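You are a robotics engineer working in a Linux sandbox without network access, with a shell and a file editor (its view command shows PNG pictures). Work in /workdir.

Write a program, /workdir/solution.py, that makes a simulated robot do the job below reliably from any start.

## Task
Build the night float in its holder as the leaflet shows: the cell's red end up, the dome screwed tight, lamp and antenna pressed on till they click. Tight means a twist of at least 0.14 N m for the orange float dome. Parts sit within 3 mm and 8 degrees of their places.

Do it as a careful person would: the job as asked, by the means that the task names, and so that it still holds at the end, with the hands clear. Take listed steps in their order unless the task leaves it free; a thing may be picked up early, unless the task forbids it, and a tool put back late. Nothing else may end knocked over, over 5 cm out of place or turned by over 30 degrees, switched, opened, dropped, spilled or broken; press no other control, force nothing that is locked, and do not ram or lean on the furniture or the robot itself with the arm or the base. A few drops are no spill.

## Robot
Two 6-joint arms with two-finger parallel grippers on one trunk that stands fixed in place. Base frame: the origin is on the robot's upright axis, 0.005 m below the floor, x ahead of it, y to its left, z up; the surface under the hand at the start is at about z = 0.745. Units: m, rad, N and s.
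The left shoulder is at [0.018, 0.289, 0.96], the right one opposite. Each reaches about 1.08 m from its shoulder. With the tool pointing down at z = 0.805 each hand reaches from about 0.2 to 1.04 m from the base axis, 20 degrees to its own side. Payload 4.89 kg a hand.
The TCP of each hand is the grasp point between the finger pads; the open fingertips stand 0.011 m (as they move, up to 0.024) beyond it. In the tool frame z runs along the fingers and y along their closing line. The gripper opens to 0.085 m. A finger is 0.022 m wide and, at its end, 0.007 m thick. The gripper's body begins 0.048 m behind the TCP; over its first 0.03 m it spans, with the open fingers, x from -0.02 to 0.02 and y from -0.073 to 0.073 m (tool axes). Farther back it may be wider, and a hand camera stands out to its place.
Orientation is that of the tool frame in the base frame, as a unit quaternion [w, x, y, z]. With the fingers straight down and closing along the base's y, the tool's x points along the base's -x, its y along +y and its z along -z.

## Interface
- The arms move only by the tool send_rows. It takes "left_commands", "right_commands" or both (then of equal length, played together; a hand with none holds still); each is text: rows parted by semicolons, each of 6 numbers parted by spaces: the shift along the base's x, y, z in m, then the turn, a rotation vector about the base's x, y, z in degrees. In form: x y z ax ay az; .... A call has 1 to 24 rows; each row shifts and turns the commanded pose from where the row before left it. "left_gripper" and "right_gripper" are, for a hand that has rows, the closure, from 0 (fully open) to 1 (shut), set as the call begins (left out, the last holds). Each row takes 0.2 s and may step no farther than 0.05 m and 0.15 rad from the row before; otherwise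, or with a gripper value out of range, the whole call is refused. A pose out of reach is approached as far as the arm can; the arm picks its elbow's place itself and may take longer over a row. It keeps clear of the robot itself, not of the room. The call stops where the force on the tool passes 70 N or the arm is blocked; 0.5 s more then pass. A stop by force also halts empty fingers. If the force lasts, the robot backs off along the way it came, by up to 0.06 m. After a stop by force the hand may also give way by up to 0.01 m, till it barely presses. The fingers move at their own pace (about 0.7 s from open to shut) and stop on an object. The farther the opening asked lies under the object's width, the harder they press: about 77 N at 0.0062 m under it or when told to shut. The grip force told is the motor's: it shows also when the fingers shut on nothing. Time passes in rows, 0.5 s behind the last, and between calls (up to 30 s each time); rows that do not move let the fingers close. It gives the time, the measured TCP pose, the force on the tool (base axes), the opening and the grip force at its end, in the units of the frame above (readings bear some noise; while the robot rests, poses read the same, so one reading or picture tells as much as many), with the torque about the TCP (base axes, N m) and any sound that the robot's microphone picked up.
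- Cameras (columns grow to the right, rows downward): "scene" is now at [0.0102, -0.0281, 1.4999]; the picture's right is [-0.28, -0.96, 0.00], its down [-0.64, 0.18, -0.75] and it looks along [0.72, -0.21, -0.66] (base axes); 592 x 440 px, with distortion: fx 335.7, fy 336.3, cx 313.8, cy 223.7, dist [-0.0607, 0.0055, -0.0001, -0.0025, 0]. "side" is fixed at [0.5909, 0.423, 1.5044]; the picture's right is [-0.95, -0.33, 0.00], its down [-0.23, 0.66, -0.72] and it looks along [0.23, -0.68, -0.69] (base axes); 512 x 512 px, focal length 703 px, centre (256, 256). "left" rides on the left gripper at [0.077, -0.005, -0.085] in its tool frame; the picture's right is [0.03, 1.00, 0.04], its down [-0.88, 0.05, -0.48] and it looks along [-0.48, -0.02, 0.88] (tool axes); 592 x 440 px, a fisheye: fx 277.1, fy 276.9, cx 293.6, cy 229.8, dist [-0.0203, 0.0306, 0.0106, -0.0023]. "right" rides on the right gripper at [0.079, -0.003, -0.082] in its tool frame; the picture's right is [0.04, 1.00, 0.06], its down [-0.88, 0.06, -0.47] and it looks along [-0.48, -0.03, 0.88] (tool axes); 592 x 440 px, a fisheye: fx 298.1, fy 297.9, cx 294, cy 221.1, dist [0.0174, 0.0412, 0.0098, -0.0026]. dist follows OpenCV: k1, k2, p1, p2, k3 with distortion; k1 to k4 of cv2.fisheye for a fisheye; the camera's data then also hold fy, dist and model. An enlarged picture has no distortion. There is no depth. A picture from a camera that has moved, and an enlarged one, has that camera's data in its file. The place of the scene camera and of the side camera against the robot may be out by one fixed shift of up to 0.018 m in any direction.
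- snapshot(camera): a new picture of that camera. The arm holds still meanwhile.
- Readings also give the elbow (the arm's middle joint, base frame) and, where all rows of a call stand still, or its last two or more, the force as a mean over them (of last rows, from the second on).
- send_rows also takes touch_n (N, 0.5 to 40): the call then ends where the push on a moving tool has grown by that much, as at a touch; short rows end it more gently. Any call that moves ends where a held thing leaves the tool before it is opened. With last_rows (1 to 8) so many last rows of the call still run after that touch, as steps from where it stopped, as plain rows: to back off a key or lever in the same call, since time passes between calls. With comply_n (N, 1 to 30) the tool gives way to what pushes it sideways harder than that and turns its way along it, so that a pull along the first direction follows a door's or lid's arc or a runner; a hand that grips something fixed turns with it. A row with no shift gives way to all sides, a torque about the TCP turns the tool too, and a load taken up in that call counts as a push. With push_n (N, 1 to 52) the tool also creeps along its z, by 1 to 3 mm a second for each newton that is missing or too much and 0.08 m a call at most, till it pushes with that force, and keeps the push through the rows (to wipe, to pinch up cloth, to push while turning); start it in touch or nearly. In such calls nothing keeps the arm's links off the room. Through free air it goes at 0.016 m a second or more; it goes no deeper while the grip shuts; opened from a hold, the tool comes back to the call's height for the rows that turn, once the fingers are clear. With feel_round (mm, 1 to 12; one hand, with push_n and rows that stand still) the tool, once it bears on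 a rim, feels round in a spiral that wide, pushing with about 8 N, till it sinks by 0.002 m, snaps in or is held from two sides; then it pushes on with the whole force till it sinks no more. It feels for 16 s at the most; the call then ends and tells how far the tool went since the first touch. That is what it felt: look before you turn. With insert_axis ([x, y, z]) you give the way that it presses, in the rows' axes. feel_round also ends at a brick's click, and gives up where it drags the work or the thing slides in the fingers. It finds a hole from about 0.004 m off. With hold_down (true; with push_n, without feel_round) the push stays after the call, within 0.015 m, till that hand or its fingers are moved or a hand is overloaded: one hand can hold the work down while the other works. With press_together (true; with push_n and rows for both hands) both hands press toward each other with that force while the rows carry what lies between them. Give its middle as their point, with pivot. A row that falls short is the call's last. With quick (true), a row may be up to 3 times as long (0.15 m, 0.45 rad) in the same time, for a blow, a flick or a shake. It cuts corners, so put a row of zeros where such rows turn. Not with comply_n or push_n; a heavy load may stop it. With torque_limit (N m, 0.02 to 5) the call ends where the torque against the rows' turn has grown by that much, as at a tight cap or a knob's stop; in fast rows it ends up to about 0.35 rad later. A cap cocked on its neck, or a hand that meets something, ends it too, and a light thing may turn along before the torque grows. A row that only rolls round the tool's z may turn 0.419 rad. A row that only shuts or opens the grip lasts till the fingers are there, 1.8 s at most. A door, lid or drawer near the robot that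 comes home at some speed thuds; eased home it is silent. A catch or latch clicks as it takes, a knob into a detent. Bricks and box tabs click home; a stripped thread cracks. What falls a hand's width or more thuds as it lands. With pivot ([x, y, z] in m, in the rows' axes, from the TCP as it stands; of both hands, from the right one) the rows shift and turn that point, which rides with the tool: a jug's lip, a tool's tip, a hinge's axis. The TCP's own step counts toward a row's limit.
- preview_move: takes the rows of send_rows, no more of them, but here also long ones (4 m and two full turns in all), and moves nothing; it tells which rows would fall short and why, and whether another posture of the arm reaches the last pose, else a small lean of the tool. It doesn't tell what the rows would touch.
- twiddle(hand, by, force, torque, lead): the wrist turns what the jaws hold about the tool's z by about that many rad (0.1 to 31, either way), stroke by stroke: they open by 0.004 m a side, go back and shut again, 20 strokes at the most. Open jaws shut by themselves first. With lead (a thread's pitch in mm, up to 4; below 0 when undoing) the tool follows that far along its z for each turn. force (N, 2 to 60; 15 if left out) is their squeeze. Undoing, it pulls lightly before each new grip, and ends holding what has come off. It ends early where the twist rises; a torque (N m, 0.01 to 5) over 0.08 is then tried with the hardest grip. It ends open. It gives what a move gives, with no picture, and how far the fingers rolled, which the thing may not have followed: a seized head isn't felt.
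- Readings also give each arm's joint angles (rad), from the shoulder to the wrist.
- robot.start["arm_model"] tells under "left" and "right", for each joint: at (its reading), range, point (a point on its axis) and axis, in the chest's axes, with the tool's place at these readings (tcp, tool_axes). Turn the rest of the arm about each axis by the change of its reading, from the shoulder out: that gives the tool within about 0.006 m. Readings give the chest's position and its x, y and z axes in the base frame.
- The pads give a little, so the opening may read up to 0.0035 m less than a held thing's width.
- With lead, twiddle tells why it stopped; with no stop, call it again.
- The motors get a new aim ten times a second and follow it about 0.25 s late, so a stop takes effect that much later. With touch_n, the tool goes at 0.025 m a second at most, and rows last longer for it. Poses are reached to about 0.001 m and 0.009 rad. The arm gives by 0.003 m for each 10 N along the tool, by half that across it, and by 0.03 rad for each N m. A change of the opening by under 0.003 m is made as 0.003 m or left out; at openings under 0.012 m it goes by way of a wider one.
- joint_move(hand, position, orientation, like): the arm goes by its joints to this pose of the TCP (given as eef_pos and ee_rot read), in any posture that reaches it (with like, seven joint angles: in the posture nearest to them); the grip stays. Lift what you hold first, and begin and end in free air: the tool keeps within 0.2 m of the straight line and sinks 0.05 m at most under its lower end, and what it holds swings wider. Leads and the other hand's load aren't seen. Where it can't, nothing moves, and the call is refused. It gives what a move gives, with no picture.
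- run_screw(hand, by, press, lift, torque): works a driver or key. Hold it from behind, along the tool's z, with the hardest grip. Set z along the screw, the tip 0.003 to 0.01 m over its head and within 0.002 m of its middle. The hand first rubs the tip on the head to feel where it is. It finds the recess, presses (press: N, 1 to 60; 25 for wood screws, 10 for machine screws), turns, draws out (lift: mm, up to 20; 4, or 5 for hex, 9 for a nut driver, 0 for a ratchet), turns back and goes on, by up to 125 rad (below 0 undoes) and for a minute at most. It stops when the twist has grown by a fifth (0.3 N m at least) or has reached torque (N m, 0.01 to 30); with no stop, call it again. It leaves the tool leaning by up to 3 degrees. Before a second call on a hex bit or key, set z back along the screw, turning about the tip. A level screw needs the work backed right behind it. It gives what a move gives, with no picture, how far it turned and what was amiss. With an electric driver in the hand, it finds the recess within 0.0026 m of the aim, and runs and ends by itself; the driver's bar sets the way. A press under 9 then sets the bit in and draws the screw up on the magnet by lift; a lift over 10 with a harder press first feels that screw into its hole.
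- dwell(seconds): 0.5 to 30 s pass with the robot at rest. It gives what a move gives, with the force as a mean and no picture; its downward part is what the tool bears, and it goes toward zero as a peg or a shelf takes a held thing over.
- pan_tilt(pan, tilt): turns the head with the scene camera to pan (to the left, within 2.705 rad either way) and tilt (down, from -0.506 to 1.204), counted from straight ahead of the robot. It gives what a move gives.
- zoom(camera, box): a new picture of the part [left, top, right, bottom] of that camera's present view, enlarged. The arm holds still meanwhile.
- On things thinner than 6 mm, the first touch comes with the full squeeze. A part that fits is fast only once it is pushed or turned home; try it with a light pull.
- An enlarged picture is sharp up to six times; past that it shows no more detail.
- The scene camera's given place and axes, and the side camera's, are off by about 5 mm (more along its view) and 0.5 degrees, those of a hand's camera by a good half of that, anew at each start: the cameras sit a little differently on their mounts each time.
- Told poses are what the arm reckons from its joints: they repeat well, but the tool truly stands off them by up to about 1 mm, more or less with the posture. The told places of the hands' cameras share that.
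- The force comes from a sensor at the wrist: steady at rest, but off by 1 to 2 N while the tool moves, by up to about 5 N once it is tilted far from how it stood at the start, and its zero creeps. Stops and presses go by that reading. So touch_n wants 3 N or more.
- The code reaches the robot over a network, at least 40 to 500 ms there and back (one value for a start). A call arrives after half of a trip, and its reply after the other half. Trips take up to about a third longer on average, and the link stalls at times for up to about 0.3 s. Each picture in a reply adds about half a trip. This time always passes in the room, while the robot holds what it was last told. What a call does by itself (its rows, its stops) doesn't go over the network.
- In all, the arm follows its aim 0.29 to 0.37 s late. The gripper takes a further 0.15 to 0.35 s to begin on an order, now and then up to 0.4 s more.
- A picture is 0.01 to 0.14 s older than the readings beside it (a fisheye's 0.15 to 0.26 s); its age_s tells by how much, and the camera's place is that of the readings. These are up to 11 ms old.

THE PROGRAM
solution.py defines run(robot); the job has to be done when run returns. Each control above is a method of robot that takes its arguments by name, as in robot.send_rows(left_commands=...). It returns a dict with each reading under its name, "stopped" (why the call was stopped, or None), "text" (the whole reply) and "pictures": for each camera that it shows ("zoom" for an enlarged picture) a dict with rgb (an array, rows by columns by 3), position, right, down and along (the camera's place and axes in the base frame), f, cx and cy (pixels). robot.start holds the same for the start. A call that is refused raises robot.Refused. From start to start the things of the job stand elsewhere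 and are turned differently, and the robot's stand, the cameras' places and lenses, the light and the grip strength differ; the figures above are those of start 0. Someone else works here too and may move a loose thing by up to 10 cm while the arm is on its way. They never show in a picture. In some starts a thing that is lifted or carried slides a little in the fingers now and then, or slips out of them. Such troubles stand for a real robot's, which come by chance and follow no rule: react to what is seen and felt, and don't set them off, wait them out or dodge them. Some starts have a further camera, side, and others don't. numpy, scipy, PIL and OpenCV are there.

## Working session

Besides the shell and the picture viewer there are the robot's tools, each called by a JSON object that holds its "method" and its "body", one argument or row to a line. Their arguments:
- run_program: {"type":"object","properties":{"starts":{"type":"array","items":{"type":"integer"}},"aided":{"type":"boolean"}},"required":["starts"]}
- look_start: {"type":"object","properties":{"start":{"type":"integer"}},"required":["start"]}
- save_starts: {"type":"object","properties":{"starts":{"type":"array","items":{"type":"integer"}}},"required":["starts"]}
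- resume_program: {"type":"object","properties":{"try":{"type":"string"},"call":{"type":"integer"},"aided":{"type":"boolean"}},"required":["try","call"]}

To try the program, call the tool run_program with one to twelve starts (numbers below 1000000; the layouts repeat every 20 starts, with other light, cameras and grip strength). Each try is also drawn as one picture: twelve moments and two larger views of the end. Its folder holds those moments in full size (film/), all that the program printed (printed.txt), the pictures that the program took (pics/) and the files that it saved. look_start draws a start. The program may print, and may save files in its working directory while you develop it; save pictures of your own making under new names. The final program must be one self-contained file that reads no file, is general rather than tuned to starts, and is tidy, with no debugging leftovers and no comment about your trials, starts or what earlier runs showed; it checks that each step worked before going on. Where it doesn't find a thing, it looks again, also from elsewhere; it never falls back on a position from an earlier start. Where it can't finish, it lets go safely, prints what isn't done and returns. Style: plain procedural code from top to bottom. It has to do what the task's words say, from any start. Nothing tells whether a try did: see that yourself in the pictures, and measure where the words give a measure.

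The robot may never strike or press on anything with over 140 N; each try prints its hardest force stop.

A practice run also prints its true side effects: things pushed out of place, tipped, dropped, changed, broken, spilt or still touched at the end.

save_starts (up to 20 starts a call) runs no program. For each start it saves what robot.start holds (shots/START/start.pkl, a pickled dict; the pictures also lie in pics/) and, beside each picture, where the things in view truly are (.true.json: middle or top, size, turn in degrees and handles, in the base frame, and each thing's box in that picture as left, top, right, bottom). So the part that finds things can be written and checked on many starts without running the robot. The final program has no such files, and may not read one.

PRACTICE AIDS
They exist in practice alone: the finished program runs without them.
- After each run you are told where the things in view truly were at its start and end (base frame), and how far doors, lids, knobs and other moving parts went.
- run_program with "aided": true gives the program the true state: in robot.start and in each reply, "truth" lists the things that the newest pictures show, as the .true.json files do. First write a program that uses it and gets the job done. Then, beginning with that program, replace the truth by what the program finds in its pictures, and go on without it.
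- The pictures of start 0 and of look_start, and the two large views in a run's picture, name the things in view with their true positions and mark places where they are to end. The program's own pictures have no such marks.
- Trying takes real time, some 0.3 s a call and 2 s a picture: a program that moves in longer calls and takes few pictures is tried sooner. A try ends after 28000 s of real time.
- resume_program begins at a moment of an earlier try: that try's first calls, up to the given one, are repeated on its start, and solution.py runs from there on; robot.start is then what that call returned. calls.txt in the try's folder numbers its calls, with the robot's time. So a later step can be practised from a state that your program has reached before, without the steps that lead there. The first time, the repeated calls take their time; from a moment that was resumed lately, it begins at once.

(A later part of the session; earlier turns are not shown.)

{"method": "run_program", "body": {
  "starts": [132,133,134,135,136,137,138,139,7342,25467,310011,864216]
}}

```text
start 132: the program ran to its end; ended at 497 s after 256 calls; force stops 0; side effects: none; picture: runs/031_start132/film.png
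truly, at the start (base frame, m): brass ballast middle [0.873, 0.097, 0.768], turned -86.0 degrees; blue cell middle [0.909, -0.064, 0.761], turned -175.0 degrees; green lamp insert middle [0.764, -0.299, 0.758], turned 29.0 degrees; orange float dome middle [0.782, -0.113, 0.786], turned -139.0 degrees; lime antenna middle [0.75, -0.189, 0.789], turned 19.0 degrees
truly, at the end (base frame, m): brass ballast middle [0.774, -0.031, 0.817], turned -88.0 degrees; blue cell middle [0.774, -0.031, 0.835], turned 176.0 degrees; green lamp insert middle [0.774, -0.031, 0.852], turned 49.0 degrees; orange float dome middle [0.774, -0.031, 0.86], turned 115.0 degrees; lime antenna middle [0.774, -0.031, 0.902], turned 29.0 degrees; line spool middle [0.555, -0.681, 0.758], turned 66.0 degrees; orange carton middle [0.678, -0.724, 0.759], turned -12.0 degrees; card box left front ear middle [0.462, -0.812, 0.75], turned to 0.0 degrees (shut 90.0, open 0.0); card box left side middle [0.542, -0.817, 0.75], turned to 0.0 degrees (shut 90.0, open 0.0); card box left back ear middle [0.619, -0.822, 0.75], turned to 0.0 degrees (shut 90.0, open 0.0)
truly, parts that move: card box left front ear turns from 90 (shut) to 0 (open) degrees: 0 at the start, 0 to 0 on the way, 0 at the end; card box left side turns from 90 (shut) to 0 (open) degrees: 0 at the start, 0 to 0 on the way, 0 at the end; card box left back ear turns from 90 (shut) to 0 (open) degrees: 0 at the start, 0 to 0 on the way, 0 at the end
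The night float is built.

start 133: the program ran to its end; ended at 538 s after 265 calls; force stops 0; side effects: none; picture: runs/031_start133/film.png
truly, at the start (base frame, m): brass ballast middle [0.793, 0.051, 0.766], turned 149.0 degrees; blue cell middle [0.73, 0.166, 0.759], turned 67.0 degrees; green lamp insert middle [0.725, -0.273, 0.77], turned 62.0 degrees; orange float dome middle [0.766, -0.225, 0.784], turned -60.0 degrees; lime antenna middle [0.677, -0.231, 0.787], turned -179.0 degrees; black float hull middle [0.717, -0.071, 0.804], turned -91.0 degrees; orange carton middle [0.576, -0.741, 0.756], turned -52.0 degrees
truly, at the end (base frame, m): brass ballast middle [0.721, -0.071, 0.815], turned 141.0 degrees; blue cell middle [0.721, -0.071, 0.834], turned 50.0 degrees; green lamp insert middle [0.721, -0.071, 0.851], turned 78.0 degrees; orange float dome middle [0.721, -0.071, 0.859], turned -160.0 degrees; lime antenna middle [0.721, -0.071, 0.902], turned -170.0 degrees; line spool middle [0.494, -0.742, 0.755], turned -46.0 degrees; orange carton middle [0.576, -0.741, 0.756], turned -52.0 degrees
The night float is built.

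start 134: the program ran to its end; ended at 527 s after 250 calls; force stops 0; side effects: none; picture: runs/031_start134/film.png
truly, at the start (base frame, m): brass ballast middle [0.839, 0.083, 0.752], turned 61.0 degrees; blue cell middle [0.709, -0.121, 0.759], turned -102.0 degrees; green lamp insert middle [0.866, -0.122, 0.755], turned -154.0 degrees; orange float dome middle [0.861, -0.181, 0.771], turned 6.0 degrees; lime antenna middle [0.736, -0.239, 0.774], turned 18.0 degrees; black float hull middle [0.759, -0.066, 0.791], turned -86.0 degrees
truly, at the end (base frame, m): brass ballast middle [0.759, -0.067, 0.803], turned 38.0 degrees; blue cell middle [0.759, -0.066, 0.822], turned -112.0 degrees; green lamp insert middle [0.759, -0.067, 0.84], turned -144.0 degrees; orange float dome middle [0.759, -0.067, 0.848], turned -96.0 degrees; lime antenna middle [0.759, -0.067, 0.892], turned 29.0 degrees; line spool middle [0.535, -0.757, 0.741], turned -32.0 degrees
The night float is built.

start 135: the program ran to its end; ended at 553 s after 243 calls; force stops 0; side effects: none; picture: runs/031_start135/film.png
truly, at the start (base frame, m): brass ballast middle [0.741, -0.103, 0.755], turned 132.0 degrees; blue cell middle [0.883, -0.066, 0.762], turned 105.0 degrees; green lamp insert middle [0.739, -0.229, 0.759], turned -78.0 degrees; orange float dome middle [0.807, -0.384, 0.773], turned -89.0 degrees; lime antenna middle [0.719, -0.315, 0.776], turned 156.0 degrees; black float hull middle [0.784, -0.173, 0.792], turned -102.0 degrees
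truly, at the end (base frame, m): brass ballast middle [0.783, -0.173, 0.804], turned 122.0 degrees; blue cell middle [0.783, -0.174, 0.821], turned 86.0 degrees; green lamp insert middle [0.783, -0.173, 0.839], turned -82.0 degrees; orange float dome middle [0.783, -0.173, 0.846], turned -18.0 degrees; lime antenna middle [0.783, -0.173, 0.888], turned 166.0 degrees; line spool middle [0.529, -0.834, 0.745], turned 83.0 degrees
The night float is built.

start 136: the program ran to its end; ended at 669 s after 290 calls; force stops 0; side effects: none; picture: runs/031_start136/film.png
truly, at the start (base frame, m): brass ballast middle [0.877, 0.124, 0.758], turned -83.0 degrees; blue cell middle [0.833, -0.056, 0.764], turned -107.0 degrees; green lamp insert middle [0.828, -0.23, 0.761], turned 17.0 degrees; orange float dome middle [0.83, -0.17, 0.777], turned -137.0 degrees; lime antenna middle [0.743, -0.19, 0.78], turned -103.0 degrees; black float hull middle [0.789, -0.017, 0.797], turned -93.0 degrees; night float kit board middle [0.789, -0.017, 0.756], turned -93.0 degrees
truly, at the end (base frame, m): brass ballast middle [0.788, -0.017, 0.809], turned -93.0 degrees; blue cell middle [0.789, -0.017, 0.828], turned -106.0 degrees; green lamp insert middle [0.789, -0.017, 0.847], turned 37.0 degrees; orange float dome middle [0.789, -0.017, 0.855], turned -124.0 degrees; lime antenna middle [0.789, -0.017, 0.9], turned -93.0 degrees; line spool middle [0.512, -0.675, 0.746], turned -133.0 degrees; card box left front ear middle [0.483, -0.803, 0.738], turned to 0.0 degrees (shut 90.0, open 0.0); card box left side middle [0.562, -0.807, 0.738], turned to 0.0 degrees (shut 90.0, open 0.0); orange carton middle [0.684, -0.774, 0.747], turned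 -16.0 degrees; card box left back ear middle [0.639, -0.811, 0.738], turned to 0.0 degrees (shut 90.0, open 0.0)
truly, parts that move: card box left front ear turns from 90 (shut) to 0 (open) degrees: 0 at the start, 0 to 0 on the way, 0 at the end; card box left side turns from 90 (shut) to 0 (open) degrees: 0 at the start, 0 to 0 on the way, 0 at the end; card box left back ear turns from 90 (shut) to 0 (open) degrees: 0 at the start, 0 to 0 on the way, 0 at the end
The night float is built.

start 137: the program ran to its end; ended at 577 s after 290 calls; force stops 0; side effects: none; picture: runs/031_start137/film.png
truly, at the start (base frame, m): brass ballast middle [0.919, 0.146, 0.737], turned -14.0 degrees; blue cell middle [0.856, 0.051, 0.757], turned 128.0 degrees; green lamp insert middle [0.793, -0.031, 0.754], turned 9.0 degrees; orange float dome middle [0.79, -0.134, 0.768], turned 114.0 degrees; lime antenna middle [0.728, -0.105, 0.771], turned -178.0 degrees; black float hull middle [0.779, 0.073, 0.787], turned -90.0 degrees; night float kit board middle [0.779, 0.073, 0.749], turned -90.0 degrees
truly, at the end (base frame, m): brass ballast middle [0.779, 0.074, 0.798], turned -10.0 degrees; blue cell middle [0.778, 0.073, 0.816], turned 133.0 degrees; green lamp insert middle [0.778, 0.073, 0.833], turned 17.0 degrees; orange float dome middle [0.778, 0.073, 0.84], turned 47.0 degrees; lime antenna middle [0.778, 0.073, 0.882], turned -168.0 degrees; line spool middle [0.512, -0.603, 0.741], turned -101.0 degrees; card box left front ear middle [0.517, -0.728, 0.733], turned to 0.0 degrees (shut 90.0, open 0.0); card box left side middle [0.596, -0.726, 0.733], turned to 0.0 degrees (shut 90.0, open 0.0); orange carton middle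 [0.722, -0.673, 0.745], turned -30.0 degrees; card box left back ear middle [0.673, -0.725, 0.733], turned to 0.0 degrees (shut 90.0, open 0.0); card box inner wall middle [0.475, -0.839, 0.733], turned to 0.0 degrees (shut 90.0, open 0.0); card box wall top middle [0.497, -0.838, 0.733], turned to -0.0 degrees (shut 90.0, open 0.0); card box front wall middle [0.519, -0.838, 0.733], turned to -0.0 degrees (shut 90.0, open 0.0); card box middle [0.598, -0.837, 0.733], turned -89.0 degrees
truly, parts that move: card box left front ear turns from 90 (shut) to 0 (open) degrees: 0 at the start, 0 to 0 on the way, 0 at the end; card box left side turns from 90 (shut) to 0 (open) degrees: 0 at the start, 0 to 0 on the way, 0 at the end; card box left back ear turns from 90 (shut) to 0 (open) degrees: 0 at the start, 0 to 0 on the way, 0 at the end; card box inner wall turns from 90 (shut) to 0 (open) degrees: 0 at the start, 0 to 0 on the way, 0 at the end; card box wall top turns from 90 (shut) to 0 (open) degrees: -0 at the start, -0 to -0 on the way, -0 at the end; card box front wall turns from 90 (shut) to 0 (open) degrees: -0 at the start, -0 to -0 on the way, -0 at the end
The night float is built.

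start 138: the program ran to its end; ended at 484 s after 228 calls; force stops 0; side effects: none; picture: runs/031_start138/film.png
truly, at the start (base frame, m): brass ballast middle [0.669, -0.03, 0.768], turned 70.0 degrees; blue cell middle [0.674, 0.061, 0.775], turned 123.0 degrees; green lamp insert middle [0.691, -0.284, 0.772], turned -143.0 degrees; orange float dome middle [0.719, -0.144, 0.787], turned -117.0 degrees; lime antenna middle [0.589, -0.234, 0.79], turned 178.0 degrees; black float hull middle [0.644, -0.072, 0.808], turned -92.0 degrees; night float kit board middle [0.644, -0.072, 0.766], turned -92.0 degrees
truly, at the end (base frame, m): brass ballast middle [0.643, -0.071, 0.82], turned 70.0 degrees; blue cell middle [0.643, -0.071, 0.839], turned 111.0 degrees; green lamp insert middle [0.643, -0.072, 0.857], turned -125.0 degrees; orange float dome middle [0.643, -0.072, 0.866], turned 169.0 degrees; lime antenna middle [0.643, -0.071, 0.91], turned -172.0 degrees; line spool middle [0.368, -0.717, 0.756], turned 85.0 degrees; orange carton middle [0.508, -0.811, 0.757], turned 11.0 degrees
The night float is built.

start 139: the program ran to its end; ended at 561 s after 253 calls; force stops 0; side effects: none; picture: runs/031_start139/film.png
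truly, at the start (base frame, m): brass ballast middle [0.873, 0.027, 0.765], turned 161.0 degrees; blue cell middle [0.767, 0.202, 0.758], turned 160.0 degrees; green lamp insert middle [0.836, -0.27, 0.756], turned -174.0 degrees; orange float dome middle [0.881, -0.121, 0.783], turned -66.0 degrees; lime antenna middle [0.754, -0.194, 0.786], turned -43.0 degrees; black float hull middle [0.786, -0.035, 0.801], turned -85.0 degrees
truly, at the end (base frame, m): brass ballast middle [0.786, -0.036, 0.812], turned 139.0 degrees; blue cell middle [0.785, -0.035, 0.83], turned 127.0 degrees; green lamp insert middle [0.786, -0.035, 0.847], turned -155.0 degrees; orange float dome middle [0.785, -0.035, 0.854], turned -151.0 degrees; lime antenna middle [0.785, -0.035, 0.895], turned -34.0 degrees; line spool middle [0.574, -0.73, 0.756], turned 119.0 degrees; orange carton middle [0.714, -0.71, 0.76], turned -58.0 degrees
The night float is built.

start 7342: the program ran to its end; ended at 665 s after 290 calls; force stops 0; side effects: none; picture: runs/031_start7342/film.png
truly, at the start (base frame, m): brass ballast middle [0.806, 0.179, 0.753], turned 150.0 degrees; blue cell middle [0.78, 0.207, 0.759], turned -95.0 degrees; green lamp insert middle [0.752, -0.192, 0.756], turned -136.0 degrees; orange float dome middle [0.866, -0.107, 0.772], turned 22.0 degrees; lime antenna middle [0.717, -0.197, 0.775], turned 91.0 degrees; black float hull middle [0.749, 0.014, 0.792], turned -85.0 degrees; night float kit board middle [0.749, 0.014, 0.751], turned -85.0 degrees
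truly, at the end (base frame, m): brass ballast middle [0.749, 0.014, 0.804], turned 157.0 degrees; blue cell middle [0.75, 0.014, 0.823], turned -95.0 degrees; green lamp insert middle [0.749, 0.014, 0.842], turned -131.0 degrees; orange float dome middle [0.749, 0.014, 0.85], turned 94.0 degrees; lime antenna middle [0.749, 0.014, 0.895], turned 100.0 degrees; line spool middle [0.559, -0.733, 0.741], turned -74.0 degrees; orange carton middle [0.701, -0.715, 0.742], turned 9.0 degrees; card box left front ear middle [0.545, -0.806, 0.733], turned to 0.0 degrees (shut 90.0, open 0.0); card box left side middle [0.624, -0.799, 0.733], turned to 0.0 degrees (shut 90.0, open 0.0)
truly, parts that move: card box left front ear turns from 90 (shut) to 0 (open) degrees: 0 at the start, 0 to 0 on the way, 0 at the end; card box left side turns from 90 (shut) to 0 (open) degrees: 0 at the start, 0 to 0 on the way, 0 at the end
The night float is built.

start 25467: the program ran to its end; ended at 595 s after 251 calls; force stops 0; side effects: none; picture: runs/031_start25467/film.png
truly, at the start (base frame, m): brass ballast middle [0.793, 0.12, 0.752], turned 11.0 degrees; blue cell middle [0.752, 0.043, 0.759], turned -122.0 degrees; green lamp insert middle [0.799, -0.308, 0.755], turned -176.0 degrees; orange float dome middle [0.721, -0.188, 0.771], turned 12.0 degrees; lime antenna middle [0.719, -0.294, 0.774], turned -84.0 degrees; black float hull middle [0.75, -0.092, 0.791], turned -91.0 degrees; night float kit board middle [0.75, -0.092, 0.75], turned -91.0 degrees
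truly, at the end (base frame, m): brass ballast middle [0.75, -0.092, 0.803], turned -2.0 degrees; blue cell middle [0.749, -0.093, 0.823], turned -130.0 degrees; green lamp insert middle [0.749, -0.092, 0.841], turned -157.0 degrees; orange float dome middle [0.749, -0.092, 0.849], turned -106.0 degrees; lime antenna middle [0.749, -0.092, 0.894], turned -55.0 degrees; line spool middle [0.488, -0.774, 0.74], turned -83.0 degrees; orange carton middle [0.625, -0.739, 0.741], turned 18.0 degrees
The night float is built.

start 310011: the program ran to its end; ended at 633 s after 258 calls; force stops 0; side effects: none; picture: runs/031_start310011/film.png
truly, at the start (base frame, m): brass ballast middle [0.631, 0.23, 0.76], turned 114.0 degrees; blue cell middle [0.673, 0.137, 0.767], turned -90.0 degrees; green lamp insert middle [0.636, -0.162, 0.763], turned -88.0 degrees; orange float dome middle [0.593, -0.032, 0.779], turned 171.0 degrees; lime antenna middle [0.627, -0.141, 0.782], turned -129.0 degrees; black float hull middle [0.657, 0.049, 0.799], turned -91.0 degrees; night float kit board middle [0.657, 0.049, 0.758], turned -91.0 degrees
truly, at the end (base frame, m): brass ballast middle [0.657, 0.049, 0.811], turned 89.0 degrees; blue cell middle [0.657, 0.049, 0.831], turned -110.0 degrees; green lamp insert middle [0.656, 0.049, 0.849], turned -68.0 degrees; orange float dome middle [0.656, 0.049, 0.857], turned 2.0 degrees; lime antenna middle [0.656, 0.049, 0.902], turned -120.0 degrees; line spool middle [0.4, -0.622, 0.748], turned -132.0 degrees; orange carton middle [0.533, -0.698, 0.749], turned -35.0 degrees; card box left side middle [0.447, -0.745, 0.741], turned to 0.0 degrees (shut 90.0, open 0.0); card box left back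 ear middle [0.524, -0.748, 0.741], turned to 0.0 degrees (shut 90.0, open 0.0); card box left front ear middle [0.368, -0.744, 0.741], turned to 0.0 degrees (shut 90.0, open 0.0); card box left lid wing middle [0.6, -0.759, 0.741], turned to 0.0 degrees (shut 90.0, open 0.0); card box middle [0.444, -0.856, 0.741], turned -91.0 degrees; card box back wall middle [0.523, -0.858, 0.741], turned to -0.0 degrees (shut 90.0, open 0.0)
truly, parts that move: card box left side turns from 90 (shut) to 0 (open) degrees: 0 at the start, 0 to 0 on the way, 0 at the end; card box left back ear turns from 90 (shut) to 0 (open) degrees: 0 at the start, 0 to 0 on the way, 0 at the end; card box left front ear turns from 90 (shut) to 0 (open) degrees: 0 at the start, 0 to 0 on the way, 0 at the end; card box left lid wing turns from 90 (shut) to 0 (open) degrees: 0 at the start, 0 to 0 on the way, 0 at the end; card box back wall turns from 90 (shut) to 0 (open) degrees: -0 at the start, -0 to -0 on the way, -0 at the end
The night float is built.

start 864216: the program ran to its end; ended at 616 s after 285 calls; force stops 0; side effects: none; picture: runs/031_start864216/film.png
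truly, at the start (base frame, m): brass ballast middle [0.877, 0.124, 0.758], turned -83.0 degrees; blue cell middle [0.833, -0.056, 0.764], turned -107.0 degrees; green lamp insert middle [0.828, -0.23, 0.761], turned 17.0 degrees; orange float dome middle [0.83, -0.17, 0.777], turned -137.0 degrees; lime antenna middle [0.743, -0.19, 0.78], turned -103.0 degrees; black float hull middle [0.789, -0.017, 0.797], turned -93.0 degrees
truly, at the end (base frame, m): brass ballast middle [0.79, -0.017, 0.809], turned -92.0 degrees; blue cell middle [0.79, -0.017, 0.828], turned -114.0 degrees; green lamp insert middle [0.789, -0.017, 0.847], turned 37.0 degrees; orange float dome middle [0.789, -0.017, 0.855], turned -126.0 degrees; lime antenna middle [0.789, -0.017, 0.9], turned -93.0 degrees; line spool middle [0.512, -0.675, 0.746], turned -133.0 degrees; card box left front ear middle [0.483, -0.803, 0.738], turned to 0.0 degrees (shut 90.0, open 0.0); card box left side middle [0.562, -0.807, 0.738], turned to 0.0 degrees (shut 90.0, open 0.0); orange carton middle [0.684, -0.774, 0.747], turned -16.0 degrees; card box left back ear middle [0.639, -0.811, 0.738], turned to 0.0 degrees (shut 90.0, open 0.0)
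truly, parts that move: card box left front ear turns from 90 (shut) to 0 (open) degrees: 0 at the start, 0 to 0 on the way, 0 at the end; card box left side turns from 90 (shut) to 0 (open) degrees: 0 at the start, 0 to 0 on the way, 0 at the end; card box left back ear turns from 90 (shut) to 0 (open) degrees: 0 at the start, 0 to 0 on the way, 0 at the end
The night float is built.
```

```bash
cd /workdir && sed -n 1,520p solution.py
```

```text
"""Builds the night float in its holder: ballast, cell, lamp, dome, antenna.

Every part is a solid of revolution. It is found by its colour, and its place and axis are fitted to its outline in
pictures from the hands' cameras, which are first calibrated on the hull. Lengths are in m unless marked mm.
"""
import re
from itertools import product

import cv2
import numpy as np
from scipy.spatial.transform import Rotation

HANDS = ("left", "right")
PARTS = ("ballast", "cell", "lamp", "dome", "antenna")
UP = np.array([0.0, 0.0, 1.0])
DOWN = np.diag([-1.0, 1.0, -1.0])
OPEN = 0.085
TIGHT = 0.3

# Cross-sections at scale 1, in mm: radius, height and the finish of the face that leads to the next corner.
PROFILES = {
    "ballast": [(0, 0, "brass"), (6.1, 0, "brass"), (6.97, 0.8, "brass"), (6.97, 11.2, "brass"), (6.1, 12, "brass"),
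                (0, 12, "")],
    "cell": [(0, 0, "pale"), (6.1, 0, "pale"), (7, 1.1, "blue"), (7.05, 18.2, "red"), (7, 23.5, "pale"),
             (6.3, 24.4, "pale"), (2.5, 24.4, "pale"), (2.4, 25.2, "pale"), (0, 25.2, "")],
    "lamp": [(0, 6.2, "green"), (10.2, 6.2, "green"), (10.2, 0, "green"), (13.35, 0, "green"), (13.47, 10.4, "green"),
             (12.7, 11, "green"), (2.9, 11, "pale"), (2.42, 18.6, "pale"), (1.6, 19.3, "pale"), (0, 19.3, "")],
    "dome": [(0, 19, "orange"), (16.5, 19, "orange"), (16.5, 0, "orange"), (22, 0, "orange"), (22, 12.9, "orange"),
             (21.1, 18.3, "orange"), (18.9, 23.6, "orange"), (15.15, 29.6, "orange"), (6.6, 40.1, "orange"),
             (3.92, 40.1, "pale"), (3.92, 48.25, "pale"), (3.2, 49.15, "pale"), (0, 49.15, "")],
    "antenna": [(0, 9, "lime"), (4.2, 9, "lime"), (4.2, 0, "lime"), (6.5, 0, "lime"), (6.55, 13.7, "lime"),
                (2.9, 15, "lime"), (2.9, 38.4, "lime"), (4.3, 41.6, "lime"), (4.45, 53.4, "lime"), (3, 55.2, "lime"),
                (0, 55.2, "")],
    "hull": [(0, 26, "dim"), (4, 26, "dim"), (17.2, 48, "dim"), (21.6, 61, "black"), (22.08, 70.85, "white"),
             (22.07, 74.4, "black"), (22, 76, "black"), (16.52, 76.1, "white"), (16.54, 82.7, "white"),
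             (10, 83.2, "white"), (10, 89.2, "white"), (8.6, 89.2, "white"), (7.65, 87.8, "white"), (7.65, 76, "black"),
             (7.65, 50, "black"), (0, 50, "")],
    "peg": [(0, 7.6, "bare"), (3.5, 7.6, "bare"), (3.5, 8, "bare"), (0, 8, "")],
}
# What each thing takes up, as stacked cylinders in mm: radius, foot, top.
BULK = {
    "ballast": [(7, 0, 12)],
    "cell": [(7, 0, 25)],
    "lamp": [(13.5, 0, 11), (2.5, 11, 19.2)],
    "dome": [(22, 0, 22), (19, 22, 30), (14, 30, 38), (5, 38, 49.2)],
    "antenna": [(6.5, 0, 14), (4.4, 14, 55)],
    "hull": [(12, 23, 40), (19, 40, 54), (22, 54, 76), (16.5, 76, 83.2), (10, 83, 89.4)],
    "holder": [(30, 0, 23)],
    "peg": [(3.5, 0, 8)],
}
# The coloured finishes: their range of hue in degrees, and the saturations from which they begin and fully count.
TINTS = {"brass": (34, 61, 0.43, 0.58), "blue": (212, 250, 0.14, 0.32), "red": (-20, 14, 0.3, 0.55),
         "green": (90, 165, 0.24, 0.38), "orange": (-5, 24, 0.42, 0.64), "lime": (67, 90, 0.42, 0.62),
         "wood": (22, 50, 0.1, 0.2)}
# How each thing is spotted: its finish, the radius of that patch and the height of its middle, in mm.
MARKS = {"ballast": ("brass", 6.5, 6), "cell": ("blue", 6.5, 9), "lamp": ("green", 12, 5), "dome": ("orange", 20, 17),
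         "antenna": ("lime", 8, 25), "hull": ("bare", 21, 77), "peg": ("bare", 3.5, 8)}
# Where each part is gripped, in mm: radius, foot and top of its straight wall, and the least length to hold of it.
WAISTS = {"ballast": (7, 0.8, 11.2, 4.5), "cell": (7, 1, 23.5, 7), "lamp": (13.4, 0, 10.4, 5), "dome": (22, 0, 14, 6),
          "antenna": (6.5, 0, 13.7, 6)}
# How each part goes on, in mm: how far above its foot the fingers may end, and the heights of that foot on the hull
# where it meets the rim, under which it is surely in, and where it is home.
RISES = {"ballast": (4,), "cell": (11,), "lamp": (2.7,), "dome": (5,), "antenna": (3.5, -3)}
RIM = {"ballast": 89.4, "cell": 89.4, "lamp": 89.4, "dome": 102.5, "antenna": 125.2}
INSIDE = {"ballast": 87.6, "cell": 82, "lamp": 87.3, "dome": 88, "antenna": 122}
HOME = {"ballast": 50, "cell": 62, "lamp": 83.2, "dome": 76, "antenna": 116.1}
BOARD = np.array([0.240, 0.460, 0.014])
PEG = np.array([-35.0, -180.5, 0.0])

# What the program knows: the last readings, the cameras and their corrections, and where things are.
S = {}


class Stuck(Exception):
    """The job cannot go on."""


def unit(v):
    return v / np.maximum(np.linalg.norm(v, axis=-1, keepdims=True), 1e-12)


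def dot(a, b):
    return np.sum(a * b, axis=-1)


def turn(vector):
    return Rotation.from_rotvec(vector).as_matrix()


def level(angle):
    """The level direction at this bearing."""
    return np.stack([np.cos(angle), np.sin(angle), np.zeros_like(angle)], -1)


def degrees_between(a, b):
    return np.degrees(np.arccos(np.clip(dot(unit(a), unit(b)), -1, 1)))


def frame(axis):
    """A rotation whose z is this axis."""
    x = unit(np.cross([0.0, 1.0, 0.0] if abs(axis[1]) < 0.9 else [1.0, 0.0, 0.0], axis))
    return np.stack([x, np.cross(axis, x), axis], 1)


def mm(length):
    """A length of the drawing at this kit's scale, in m."""
    return 0.001 * S["scale"] * length


def height(name):
    return mm(BULK[name][-1][2])


def radius(name):
    return mm(max(c[0] for c in BULK[name]))


def middle(name, place):
    """A place is a pair: the middle of the thing's foot, and its axis."""
    return place[0] + place[1] * height(name) / 2


# ---------------------------------------------------------------- the robot

def call(control, **arguments):
    try:
        reply = getattr(S["robot"], control)(**arguments)
    except S["robot"].Refused as refusal:
        raise Stuck("%s was refused (%s)" % (control, refusal))
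    if "left_eef_pos" in reply:
        S["now"] = reply
    for line in re.findall(r"heard: (.*)", reply["text"]):
        S["heard"] += re.findall(r"[a-z]+", line)
    return reply


def pose(hand):
    w, x, y, z = S["now"][hand + "_ee_rot"]
    return np.array(S["now"][hand + "_eef_pos"], float), Rotation.from_quat([x, y, z, w]).as_matrix()


def opening(hand):
    return S["now"][hand + "_gripper_width"]


def force(hand):
    return np.array(S["now"].get(hand + "_mean force", S["now"][hand + "_wrist_force"]), float)


def other(hand):
    return HANDS[hand == "left"]


def fingertip(width):
    """How far the fingertips stand beyond the TCP at this opening."""
    return np.sqrt(0.057 ** 2 - (width / 2 - 0.0055) ** 2) - 0.0326


def send(hand, rows, width=None, **options):
    """Plays rows of a shift and a turn in rad. Returns why they stopped, or None."""
    if width is not None:
        options[hand + "_gripper"] = float(np.clip(1 - width / OPEN, 0, 1))
    for first in range(0, len(rows), 24):
        text = "; ".join(" ".join("%.5f" % v for v in np.r_[row[:3], np.degrees(row[3:])])
                         for row in rows[first:first + 24])
        stopped = call("send_rows", **{hand + "_commands": text}, **options)["stopped"]
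        if stopped:
            return stopped
    return None


def set_jaws(hand, width):
    send(hand, np.zeros((3, 6)), width)


def shift(hand, by, spin=np.zeros(3), step=0.02, rest=1, **options):
    """Moves straight by this shift and rotation vector, then stands for so many rows."""
    count = int(np.ceil(max(np.linalg.norm(by) / step, np.linalg.norm(spin) / 0.12, 1)))
    return send(hand, [np.r_[by, spin] / count] * count + [np.zeros(6)] * rest, **options)


def glide(hand, p, R, **options):
    """Moves straight to a pose nearby."""
    p0, R0 = pose(hand)
    return shift(hand, p - p0, Rotation.from_matrix(R @ R0.T).as_rotvec(), **options)


def read_arm(start, hand):
    model = start["arm_model"][hand]
    point = np.array(model["point"]) @ np.array(start["chest axes"]) + start["chest position"]
    across = np.array(model["axis"][1]) @ np.array(start["chest axes"])
    flat = point - np.outer((point - point[0]) @ across, across)
    return {"base": point[0], "side": (point[6] - point[0]) @ across,
            "upper": np.linalg.norm(flat[3] - flat[1]), "fore": np.linalg.norm(flat[4] - flat[3]),
            "wrist": abs((point[6] - point[5]) @ np.array(model["axis"][5])),
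            "tool": abs((np.array(model["tcp"]) - model["point"][5]) @ np.array(model["axis"][6]))}


def wrist_of(hand, p, z):
    """The wrist's centre, the arm's joint axis, and the link that leads to the wrist, for tool directions z."""
    arm = S["arms"][hand]
    wrist = p - arm["tool"] * z
    out = wrist - arm["base"]
    swing = np.arcsin(np.clip(arm["side"] / np.hypot(out[..., 0], out[..., 1]), -1, 1))
    across = level(np.arctan2(out[..., 1], out[..., 0]) - swing + np.pi / 2)
    return wrist, across, unit(np.cross(z, across))


def roll_of(hand, p, R):
    link = wrist_of(hand, p, R[..., 2])[2]
    return np.arctan2(dot(np.cross(R[..., 0], link), R[..., 2]), -dot(link, R[..., 0]))


def slack(hand, p, R):
    """How much farther the arm could stretch at these poses; below zero where it cannot take them."""
    arm = S["arms"][hand]
    wrist, across, link = wrist_of(hand, p, R[..., 2])
    stretch = np.linalg.norm(wrist - arm["wrist"] * link - arm["side"] * across - arm["base"], axis=-1)
    sound = (np.abs(dot(R[..., 2], across)) < 0.965) & (np.abs(roll_of(hand, p, R)) < 2.8) & (stretch > 0.28)
    return np.where(sound, arm["upper"] + arm["fore"] - 0.006 - stretch, -1.0)


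def hand_balls(hand, width):
    """Balls (x, y, z, radius) in the tool frame that cover the gripper; all but the pads have some room to spare."""
    tip, half = fingertip(width), width / 2
    balls = [(x, half + 0.0037, tip - z, 0.0037) for x in (-0.0075, 0, 0.0075) for z in (0.0037, 0.011, 0.02, 0.03)]
    balls += [(0, half + 0.008, tip - z, 0.008) for z in (0.014, 0.022, 0.03)]
    balls += [(x, half + y, tip - z, 0.011) for x in (-0.006, 0.006) for y, z in ((0.013, 0.041), (0.023, 0.051))]
    balls += [(0, half / 2 + 0.04, tip - 0.07, 0.016), (0, 0.055 + half / 6, -0.066 - half / 2, 0.016)]
    balls += [(x, half / 2 + 0.017, tip - 0.072, 0.012) for x in (-0.011, 0.011)]
    balls += [(x, -y, z, r) for x, y, z, r in balls]
    balls += [(0, y, -0.09, 0.03) for y in (-0.022, 0.022)] + [(0, 0, z, 0.045) for z in (-0.115, -0.15, -0.19)]
    balls += [(-0.042, 0, z, 0.02) for z in (-0.094, -0.118)] + [(0.055, 0, -0.115, 0.016)]
    at, axes = S["mounts"][hand]
    return np.array(balls + [(*(at - 0.013 * axes[:, 2]), 0.022)])


def body_balls(hand, p, R, width, load=None):
    """Centres and radii of balls over the gripper, its load, the wrist and the forearm, for rows of poses."""
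    arm, balls = S["arms"][hand], hand_balls(hand, width)
    if load:
        name, (foot, axis) = load
        ring = level(np.arange(8) * np.pi / 4) @ frame(axis).T
        balls = np.vstack([balls] + [np.c_[foot + mm(z) * axis + mm(r) * ring, np.zeros(8)]
                                     for r, *ends in BULK[name] for z in ends])
    wrist, across, link = wrist_of(hand, p, R[:, :, 2])
    knuckle = wrist - arm["wrist"] * link
    fore = knuckle - arm["side"] * across
    span = fore - arm["base"]
    rise = np.sqrt(np.maximum(arm["fore"] * arm["upper"] - dot(span, span) / 4, 0))
    elbow = fore - span / 2 + rise[:, None] * unit(np.cross(span, across))
    links = [wrist, knuckle, (knuckle + fore) / 2] + [fore + t * (elbow - fore) for t in (0, 0.25, 0.5, 0.75, 1)]
    centres = np.concatenate([p[:, None] + np.einsum("nij,kj->nki", R, balls[:, :3]), np.stack(links, 1)], 1)
    return centres, np.r_[balls[:, 3], [0.066] * len(links)]


def box_gap(points, box):
    centre, axes, half = box
    q = np.abs((points - centre) @ axes) - half
    return np.linalg.norm(np.maximum(q, 0), axis=-1) + np.minimum(q.max(-1), 0)


def thing_gap(points, name, place):
    offset = points - place[0]
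    z = offset @ place[1]
    r = np.sqrt(np.maximum(dot(offset, offset) - z * z, 0))
    gaps = []
    for wide, foot, top in BULK[name]:
        a, b = r - mm(wide), np.maximum(mm(foot) - z, z - mm(top))
        gaps.append(np.hypot(np.maximum(a, 0), np.maximum(b, 0)) + np.minimum(np.maximum(a, b), 0))
    return np.min(gaps, 0)


def ground_gap(points):
    return np.minimum(points[..., 2] - S["table"], box_gap(points, S["board"]))


def things_gap(points, skip=()):
    gaps = [thing_gap(points, name, place) for name, place in S["things"].items() if name not in skip]
    return np.min(gaps + [box_gap(points, S["leaflet"])], 0)


def room(hand, p, R, width, skip=(), load=None):
    """For rows of poses, the least gap to the ground and the least gap to the things and to the other hand."""
    centres, radii = body_balls(hand, p, R, width, load)
    gap = (things_gap(centres, skip) - radii).min(1)
    p2, R2 = pose(other(hand))
    centres2, radii2 = body_balls(other(hand), p2[None], R2[None], opening(other(hand)))
    for i in np.flatnonzero(np.linalg.norm(p - p2, axis=1) < 0.2):
        apart = np.linalg.norm(centres[i, :, None] - centres2[0], axis=-1) - radii[:, None] - radii2
        gap[i] = min(gap[i], apart.min())
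    return (ground_gap(centres) - radii).min(1), gap


def sweep(hand, stations):
    """Close-set poses through the stations, with the wrist rolling the way that its joint allows."""
    ps, Rs = [stations[0][0][None]], [stations[0][1][None]]
    for (p0, R0), (p1, R1) in zip(stations, stations[1:]):
        roll0, roll1 = roll_of(hand, p0, R0), roll_of(hand, p1, R1)
        count = max(np.linalg.norm(p1 - p0) / 0.008, abs(roll1 - roll0) / 0.03, degrees_between(R0[:, 2], R1[:, 2]), 1)
        t = np.linspace(0, 1, int(count) + 2)[1:, None]
        p, z, roll = p0 + t * (p1 - p0), unit(R0[:, 2] + t * (R1[:, 2] - R0[:, 2])), roll0 + t * (roll1 - roll0)
        link = wrist_of(hand, p, z)[2]
        x = -np.cos(roll) * link - np.sin(roll) * np.cross(z, link)
        ps.append(p)
        Rs.append(np.stack([x, np.cross(z, x), z], -1))
    return np.concatenate(ps), np.concatenate(Rs)


def rows_along(ps, Rs):
    rows, last = [], 0
    for i in range(1, len(ps)):
        row = np.r_[ps[i] - ps[last], Rotation.from_matrix(Rs[i] @ Rs[last].T).as_rotvec()]
        corner = i == len(ps) - 1 or np.linalg.norm(unit(ps[i + 1] - ps[i]) - unit(ps[i] - ps[i - 1])) > 0.1
        if corner or np.linalg.norm(row[:3]) > 0.033 or np.linalg.norm(row[3:]) > 0.11:
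            count = int(np.linalg.norm(row[3:]) / 0.148) + 1
            rows += [row / count] * count + [np.zeros(6)] * int(corner)
            last = i
    return rows


def travel(hand, p, R, width=None):
    """Goes to a pose by the lowest way that keeps clear of all that is known. Returns whether it got there."""
    p0, R0 = pose(hand)
    ways = [[(p0, R0), (p, R)]]
    for z in min(p0[2], p[2]) + np.arange(0.02, 0.34, 0.03):
        for inward in (0, 0.06):
            over = [np.r_[q[:2], max(z, q[2])] + inward * unit((S["arms"][hand]["base"] - q) * [1, 1, 0])
                    for q in (p0, p)]
            ways.append([(p0, R0), (over[0], R0), (over[1], R), (p, R)])
    best, best_gap = None, -0.012
    for way in ways:
        ps, Rs = sweep(hand, way)
        free = slack(hand, ps, Rs)
        if free.min() < min(0, free[0]) - 0.003:
            continue
        gap = np.minimum(*room(hand, ps, Rs, max(opening(hand), width or 0), load=S["held"].get(hand)))
        wanted = np.min([gap[end] + 0.15 * np.linalg.norm(ps - ps[end], axis=1) for end in (0, -1)], 0)
        spare = (gap - np.minimum(wanted - 0.002, 0.018)).min()
        if spare > best_gap and gap.min() > min(gap[0], gap[-1], 0.004) - 0.002:
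            best, best_gap = (ps, Rs), spare
        if best_gap >= 0:
            break
    if best is None:
        return False
    stopped = send(hand, rows_along(*best), width)
    return not stopped and np.linalg.norm(pose(hand)[0] - p) < 0.006


def park(hand):
    """Takes a hand out of the way of the other hand and of the scene camera."""
    base = S["arms"][hand]["base"]
    p = np.array([base[0] + 0.42, base[1] * 1.25, S["table"] + 0.3])
    return np.linalg.norm(pose(hand)[0] - p) < 0.02 or travel(hand, p, DOWN)


# ---------------------------------------------------------------- cameras

def picture(camera, data):
    axes = np.stack([data["right"], data["down"], data["along"]], 1)
    return {"camera": camera, "at": np.array(data["position"], float), "axes": Rotation.from_matrix(axes).as_matrix(),
            "focal": np.array([data["f"], data.get("fy", data["f"])]), "centre": np.array([data["cx"], data["cy"]]),
            "dist": data.get("dist"), "model": data.get("model"), "fingers": [],
            "rgb": cv2.GaussianBlur(np.asarray(data["rgb"], np.float32), (0, 0), 1.0)}


def eye(pic, fix=None):
    """The camera's place and axes with its correction, a shift and a turn in its own axes."""
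    fix = S["fixes"][pic["camera"]] if fix is None else fix
    return pic["at"] + pic["axes"] @ fix[:3], pic["axes"] @ turn(fix[3:])


def project(pic, points, fix=None):
    at, axes = eye(pic, fix)
    q, k = (points - at) @ axes, pic["dist"]
    if pic["model"] == "fisheye":
        t = np.arctan2(np.linalg.norm(q[..., :2], axis=-1, keepdims=True), q[..., 2:])
        flat = unit(q[..., :2]) * t * (1 + k[0] * t ** 2 + k[1] * t ** 4 + k[2] * t ** 6 + k[3] * t ** 8)
    else:
        flat = q[..., :2] / np.maximum(q[..., 2:], 1e-4)
        if k is not None:
            r2 = dot(flat, flat)[..., None]
            flat = flat * (1 + k[0] * r2 + k[1] * r2 ** 2 + 2 * dot(flat, k[3:1:-1])[..., None]) + r2 * k[3:1:-1]
    return pic["centre"] + pic["focal"] * flat


def rays(pic, pixels):
    """The camera's place and the directions through these pixels of an enlarged picture."""
    at, axes = eye(pic)
    flat = (np.asarray(pixels, float) - pic["centre"]) / pic["focal"]
    return at, unit(np.concatenate([flat, np.ones_like(flat[..., :1])], -1) @ axes.T)


def on_level(pic, pixels, z):
    at, way = rays(pic, pixels)
    return at + way * (z - at[2]) / np.minimum(way[..., 2:], -1e-3)


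def sample(image, pixels):
    pixels = (pixels - 0.5).astype(np.float32)
    return cv2.remap(image, pixels[..., 0], pixels[..., 1], cv2.INTER_LINEAR)


def in_view(pic, pixels, border=2):
    return np.all((pixels > border) & (pixels < np.array(pic["rgb"].shape[1::-1]) - border), -1)


def finger_boxes(p, R, width):
    return [(p + R @ [0, side * (width / 2 + 0.008), fingertip(width) - 0.03], R, np.array([0.012, 0.008, 0.0305]))
            for side in (-1, 1)]


def sight_gap(pic, points, skip=()):
    """How well the sight lines to these points clear the fingers, the board and the things."""
    line = points[:, None] + unit(eye(pic)[0] - points)[:, None] * np.geomspace(0.002, 0.25, 40)[:, None]
    gaps = [box_gap(line, box) - 0.0012 for box in pic["fingers"]] + [box_gap(line, S["board"]) + 0.003]
    return np.min(gaps + [things_gap(line, skip)], (0, 2))


def zoom(camera, point, reach):
    """An enlarged picture of what lies within reach of a point."""
    lens = dict(S["lenses"][camera])
    if camera in HANDS:
        (p, R), (at, axes) = pose(camera), S["mounts"][camera]
        lens.update(at=p + R @ at, axes=R @ axes)
    size = np.array(lens["rgb"].shape[1::-1])
    half = np.clip(lens["focal"][0] * reach / np.linalg.norm(point - lens["at"]), 42, size[1] / 2 - 1)
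    centre = np.clip(project(lens, point), half, size - half)
    box = [int(v) for v in np.r_[centre - half, centre + half]]
    pic = picture(camera, call("zoom", camera=camera, box=box)["pictures"]["zoom"])
    pic["fingers"] = [box for hand in HANDS for box in finger_boxes(*pose(hand), opening(hand))]
    return pic


def view_poses(hand, target, distance, slope, skip=()):
    """Poses from which the hand's camera sees a point: bearing, cost and pose, the best one at each bearing."""
    bearing, farther, lean = [g.ravel() for g in np.meshgrid(np.radians(np.arange(0, 360, 15)), (0, 0.04, 0.09, 0.16),
                                                             np.radians((0, 12, 25)), indexing="ij")]
    sight = np.cos(np.radians(slope)) * level(bearing) + np.sin(np.radians(slope)) * UP
    outward = unit((target - S["arms"][hand]["base"]) * [1, 1, 0])
    R = turn(lean[:, None] * np.cross(outward, UP)) @ turn((bearing - np.pi)[:, None] * UP) @ DOWN
    p = target + (distance + farther)[:, None] * sight - R @ S["mounts"][hand][0]
    line = target + sight[:, None] * np.arange(0.008, 0.2, 0.008)[:, None]
    free = np.minimum(things_gap(line, skip), ground_gap(line)).min(1)
    for box in finger_boxes(np.zeros(3), np.eye(3), OPEN):
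        free = np.minimum(free, box_gap((line - p[:, None]) @ R, box).min(1))
    cost = 6 * farther + 0.6 * lean + 100 * np.clip(0.01 - free, 0, 0.02)
    cost[(slack(hand, p, R) < 0.004) | (np.minimum(*room(hand, p, R, OPEN)) < 0.015)] = np.inf
    best = cost.reshape(24, -1).argmin(1) + np.arange(24) * (len(cost) // 24)
    return [(bearing[i], cost[i], p[i], R[i]) for i in best if np.isfinite(cost[i])]


def look(hand, target, reach, taken, distance=0.2, slope=54, skip=()):
    """Takes a picture of a point from a side that the pictures taken so far do not show. None if there is no way."""
    sides = [unit((eye(pic)[0] - target) * [1, 1, 0]) for pic in taken]
    roll = roll_of(hand, *pose(hand))

    def cost(view):
        apart = min([degrees_between(level(view[0]), side) for side in sides] + [85])
        return view[1] - apart / 45 + 0.12 * abs(roll_of(hand, *view[2:]) - roll)

    for view in sorted(view_poses(hand, target, distance, slope, skip), key=cost)[:4]:
        if travel(hand, view[2], view[3], OPEN):
            return zoom(hand, target, reach)
    return None


# ---------------------------------------------------------------- fitting outlines

def tint(finish, rgb):
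    """How much these white-balanced colours look like a finish."""
    if finish in ("white", "black", "pale"):
        return np.log(rgb.min(-1) + 12) * (-0.8 if finish == "black" else 0.8)
    if finish == "bare":
        return 1 - sum(tint(colour, rgb) for colour in ("wood", "orange", "green", "lime"))
    if finish not in TINTS:
        return np.zeros(rgb.shape[:-1])
    first, last, weak, strong = TINTS[finish]
    hue, saturation, value = cv2.split(cv2.cvtColor(rgb.astype(np.float32), cv2.COLOR_RGB2HSV))
    off = np.abs((hue - (first + last) / 2 + 180) % 360 - 180) - (last - first) / 2
    return np.clip(1 - off / 7, 0, 1) * np.clip((saturation * value / (value + 10) - weak) / (strong - weak), 0, 1)


def cast(name, at, ways):
    """The face that each ray meets first (-1 for none) and how far off, all in the drawing's frame."""
    r, z = np.array([corner[:2] for corner in PROFILES[name]], float).T[:, :, None]
    r0, r1, z0, z1 = r[:-1], r[1:], z[:-1], z[1:]
    with np.errstate(all="ignore"):
        flare = (r1 - r0) / (z1 - z0)
        wide = r0 + flare * (at[2] - z0)
        a = dot(ways[:, :2], ways[:, :2]) - (flare * ways[:, 2]) ** 2
        b = ways[:, :2] @ at[:2] - wide * flare * ways[:, 2]
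        root = np.sqrt(b * b - a * (at[:2] @ at[:2] - wide ** 2))
        t = np.where(z0 == z1, (z0 - at[2]) / ways[:, 2], np.stack([-b - root, -b + root]) / a)
        hit = at + t[..., None] * ways
        part = np.where(z0 == z1, (np.hypot(hit[..., 0], hit[..., 1]) - r0) / (r1 - r0), (hit[..., 2] - z0) / (z1 - z0))
        t = np.where((part >= 0) & (part <= 1) & (t > 0), t, np.inf).min(0)
    return np.where(np.isfinite(t.min(0)), t.argmin(0), -1), t.min(0)


def outline(name, at):
    """The edges between finishes seen from a place in the drawing's frame: points, sideways steps, both finishes."""
    points, tangents = [], []
    for (r0, z0, _), (r1, z1, _) in zip(PROFILES[name], PROFILES[name][1:]):
        angle = np.linspace(0, 2 * np.pi, int(5 * r0), endpoint=False)
        points.append(r0 * level(angle) + z0 * UP)
        tangents.append(level(angle + np.pi / 2))
        cosine = (r0 + (r1 - r0) * (at[2] - z0) / (z1 - z0)) / np.hypot(*at[:2]) if z1 > z0 + 1.2 else 1
        for side in (-1, 1) if abs(cosine) < 1 else ():
            out = level(np.arctan2(at[1], at[0]) + side * np.arccos(cosine))
            foot, top, count = r0 * out + z0 * UP, r1 * out + z1 * UP, int((z1 - z0) / 1.2)
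            points.append(foot + np.outer(np.arange(count) + 0.5, top - foot) / count)
            tangents.append(np.tile(top - foot, (count, 1)))
    points = np.concatenate(points)
    sides = unit(np.cross(points - at, np.concatenate(tangents)))
    ways = unit(points - at + np.array([-0.7, -0.03, 0.03, 0.7])[:, None, None] * sides)
    face, depth = [v.reshape(4, -1) for v in cast(name, at, ways.reshape(-1, 3))]
    finish = np.array([corner[2] for corner in PROFILES[name]])[face]
    keep = (finish[0] == finish[1]) & (finish[1] != finish[2]) & (finish[2] == finish[3])
    keep &= (depth[1:3].min(0) > np.linalg.norm(points - at, axis=1) - 2.5) & np.all(finish != "dim", 0)
```

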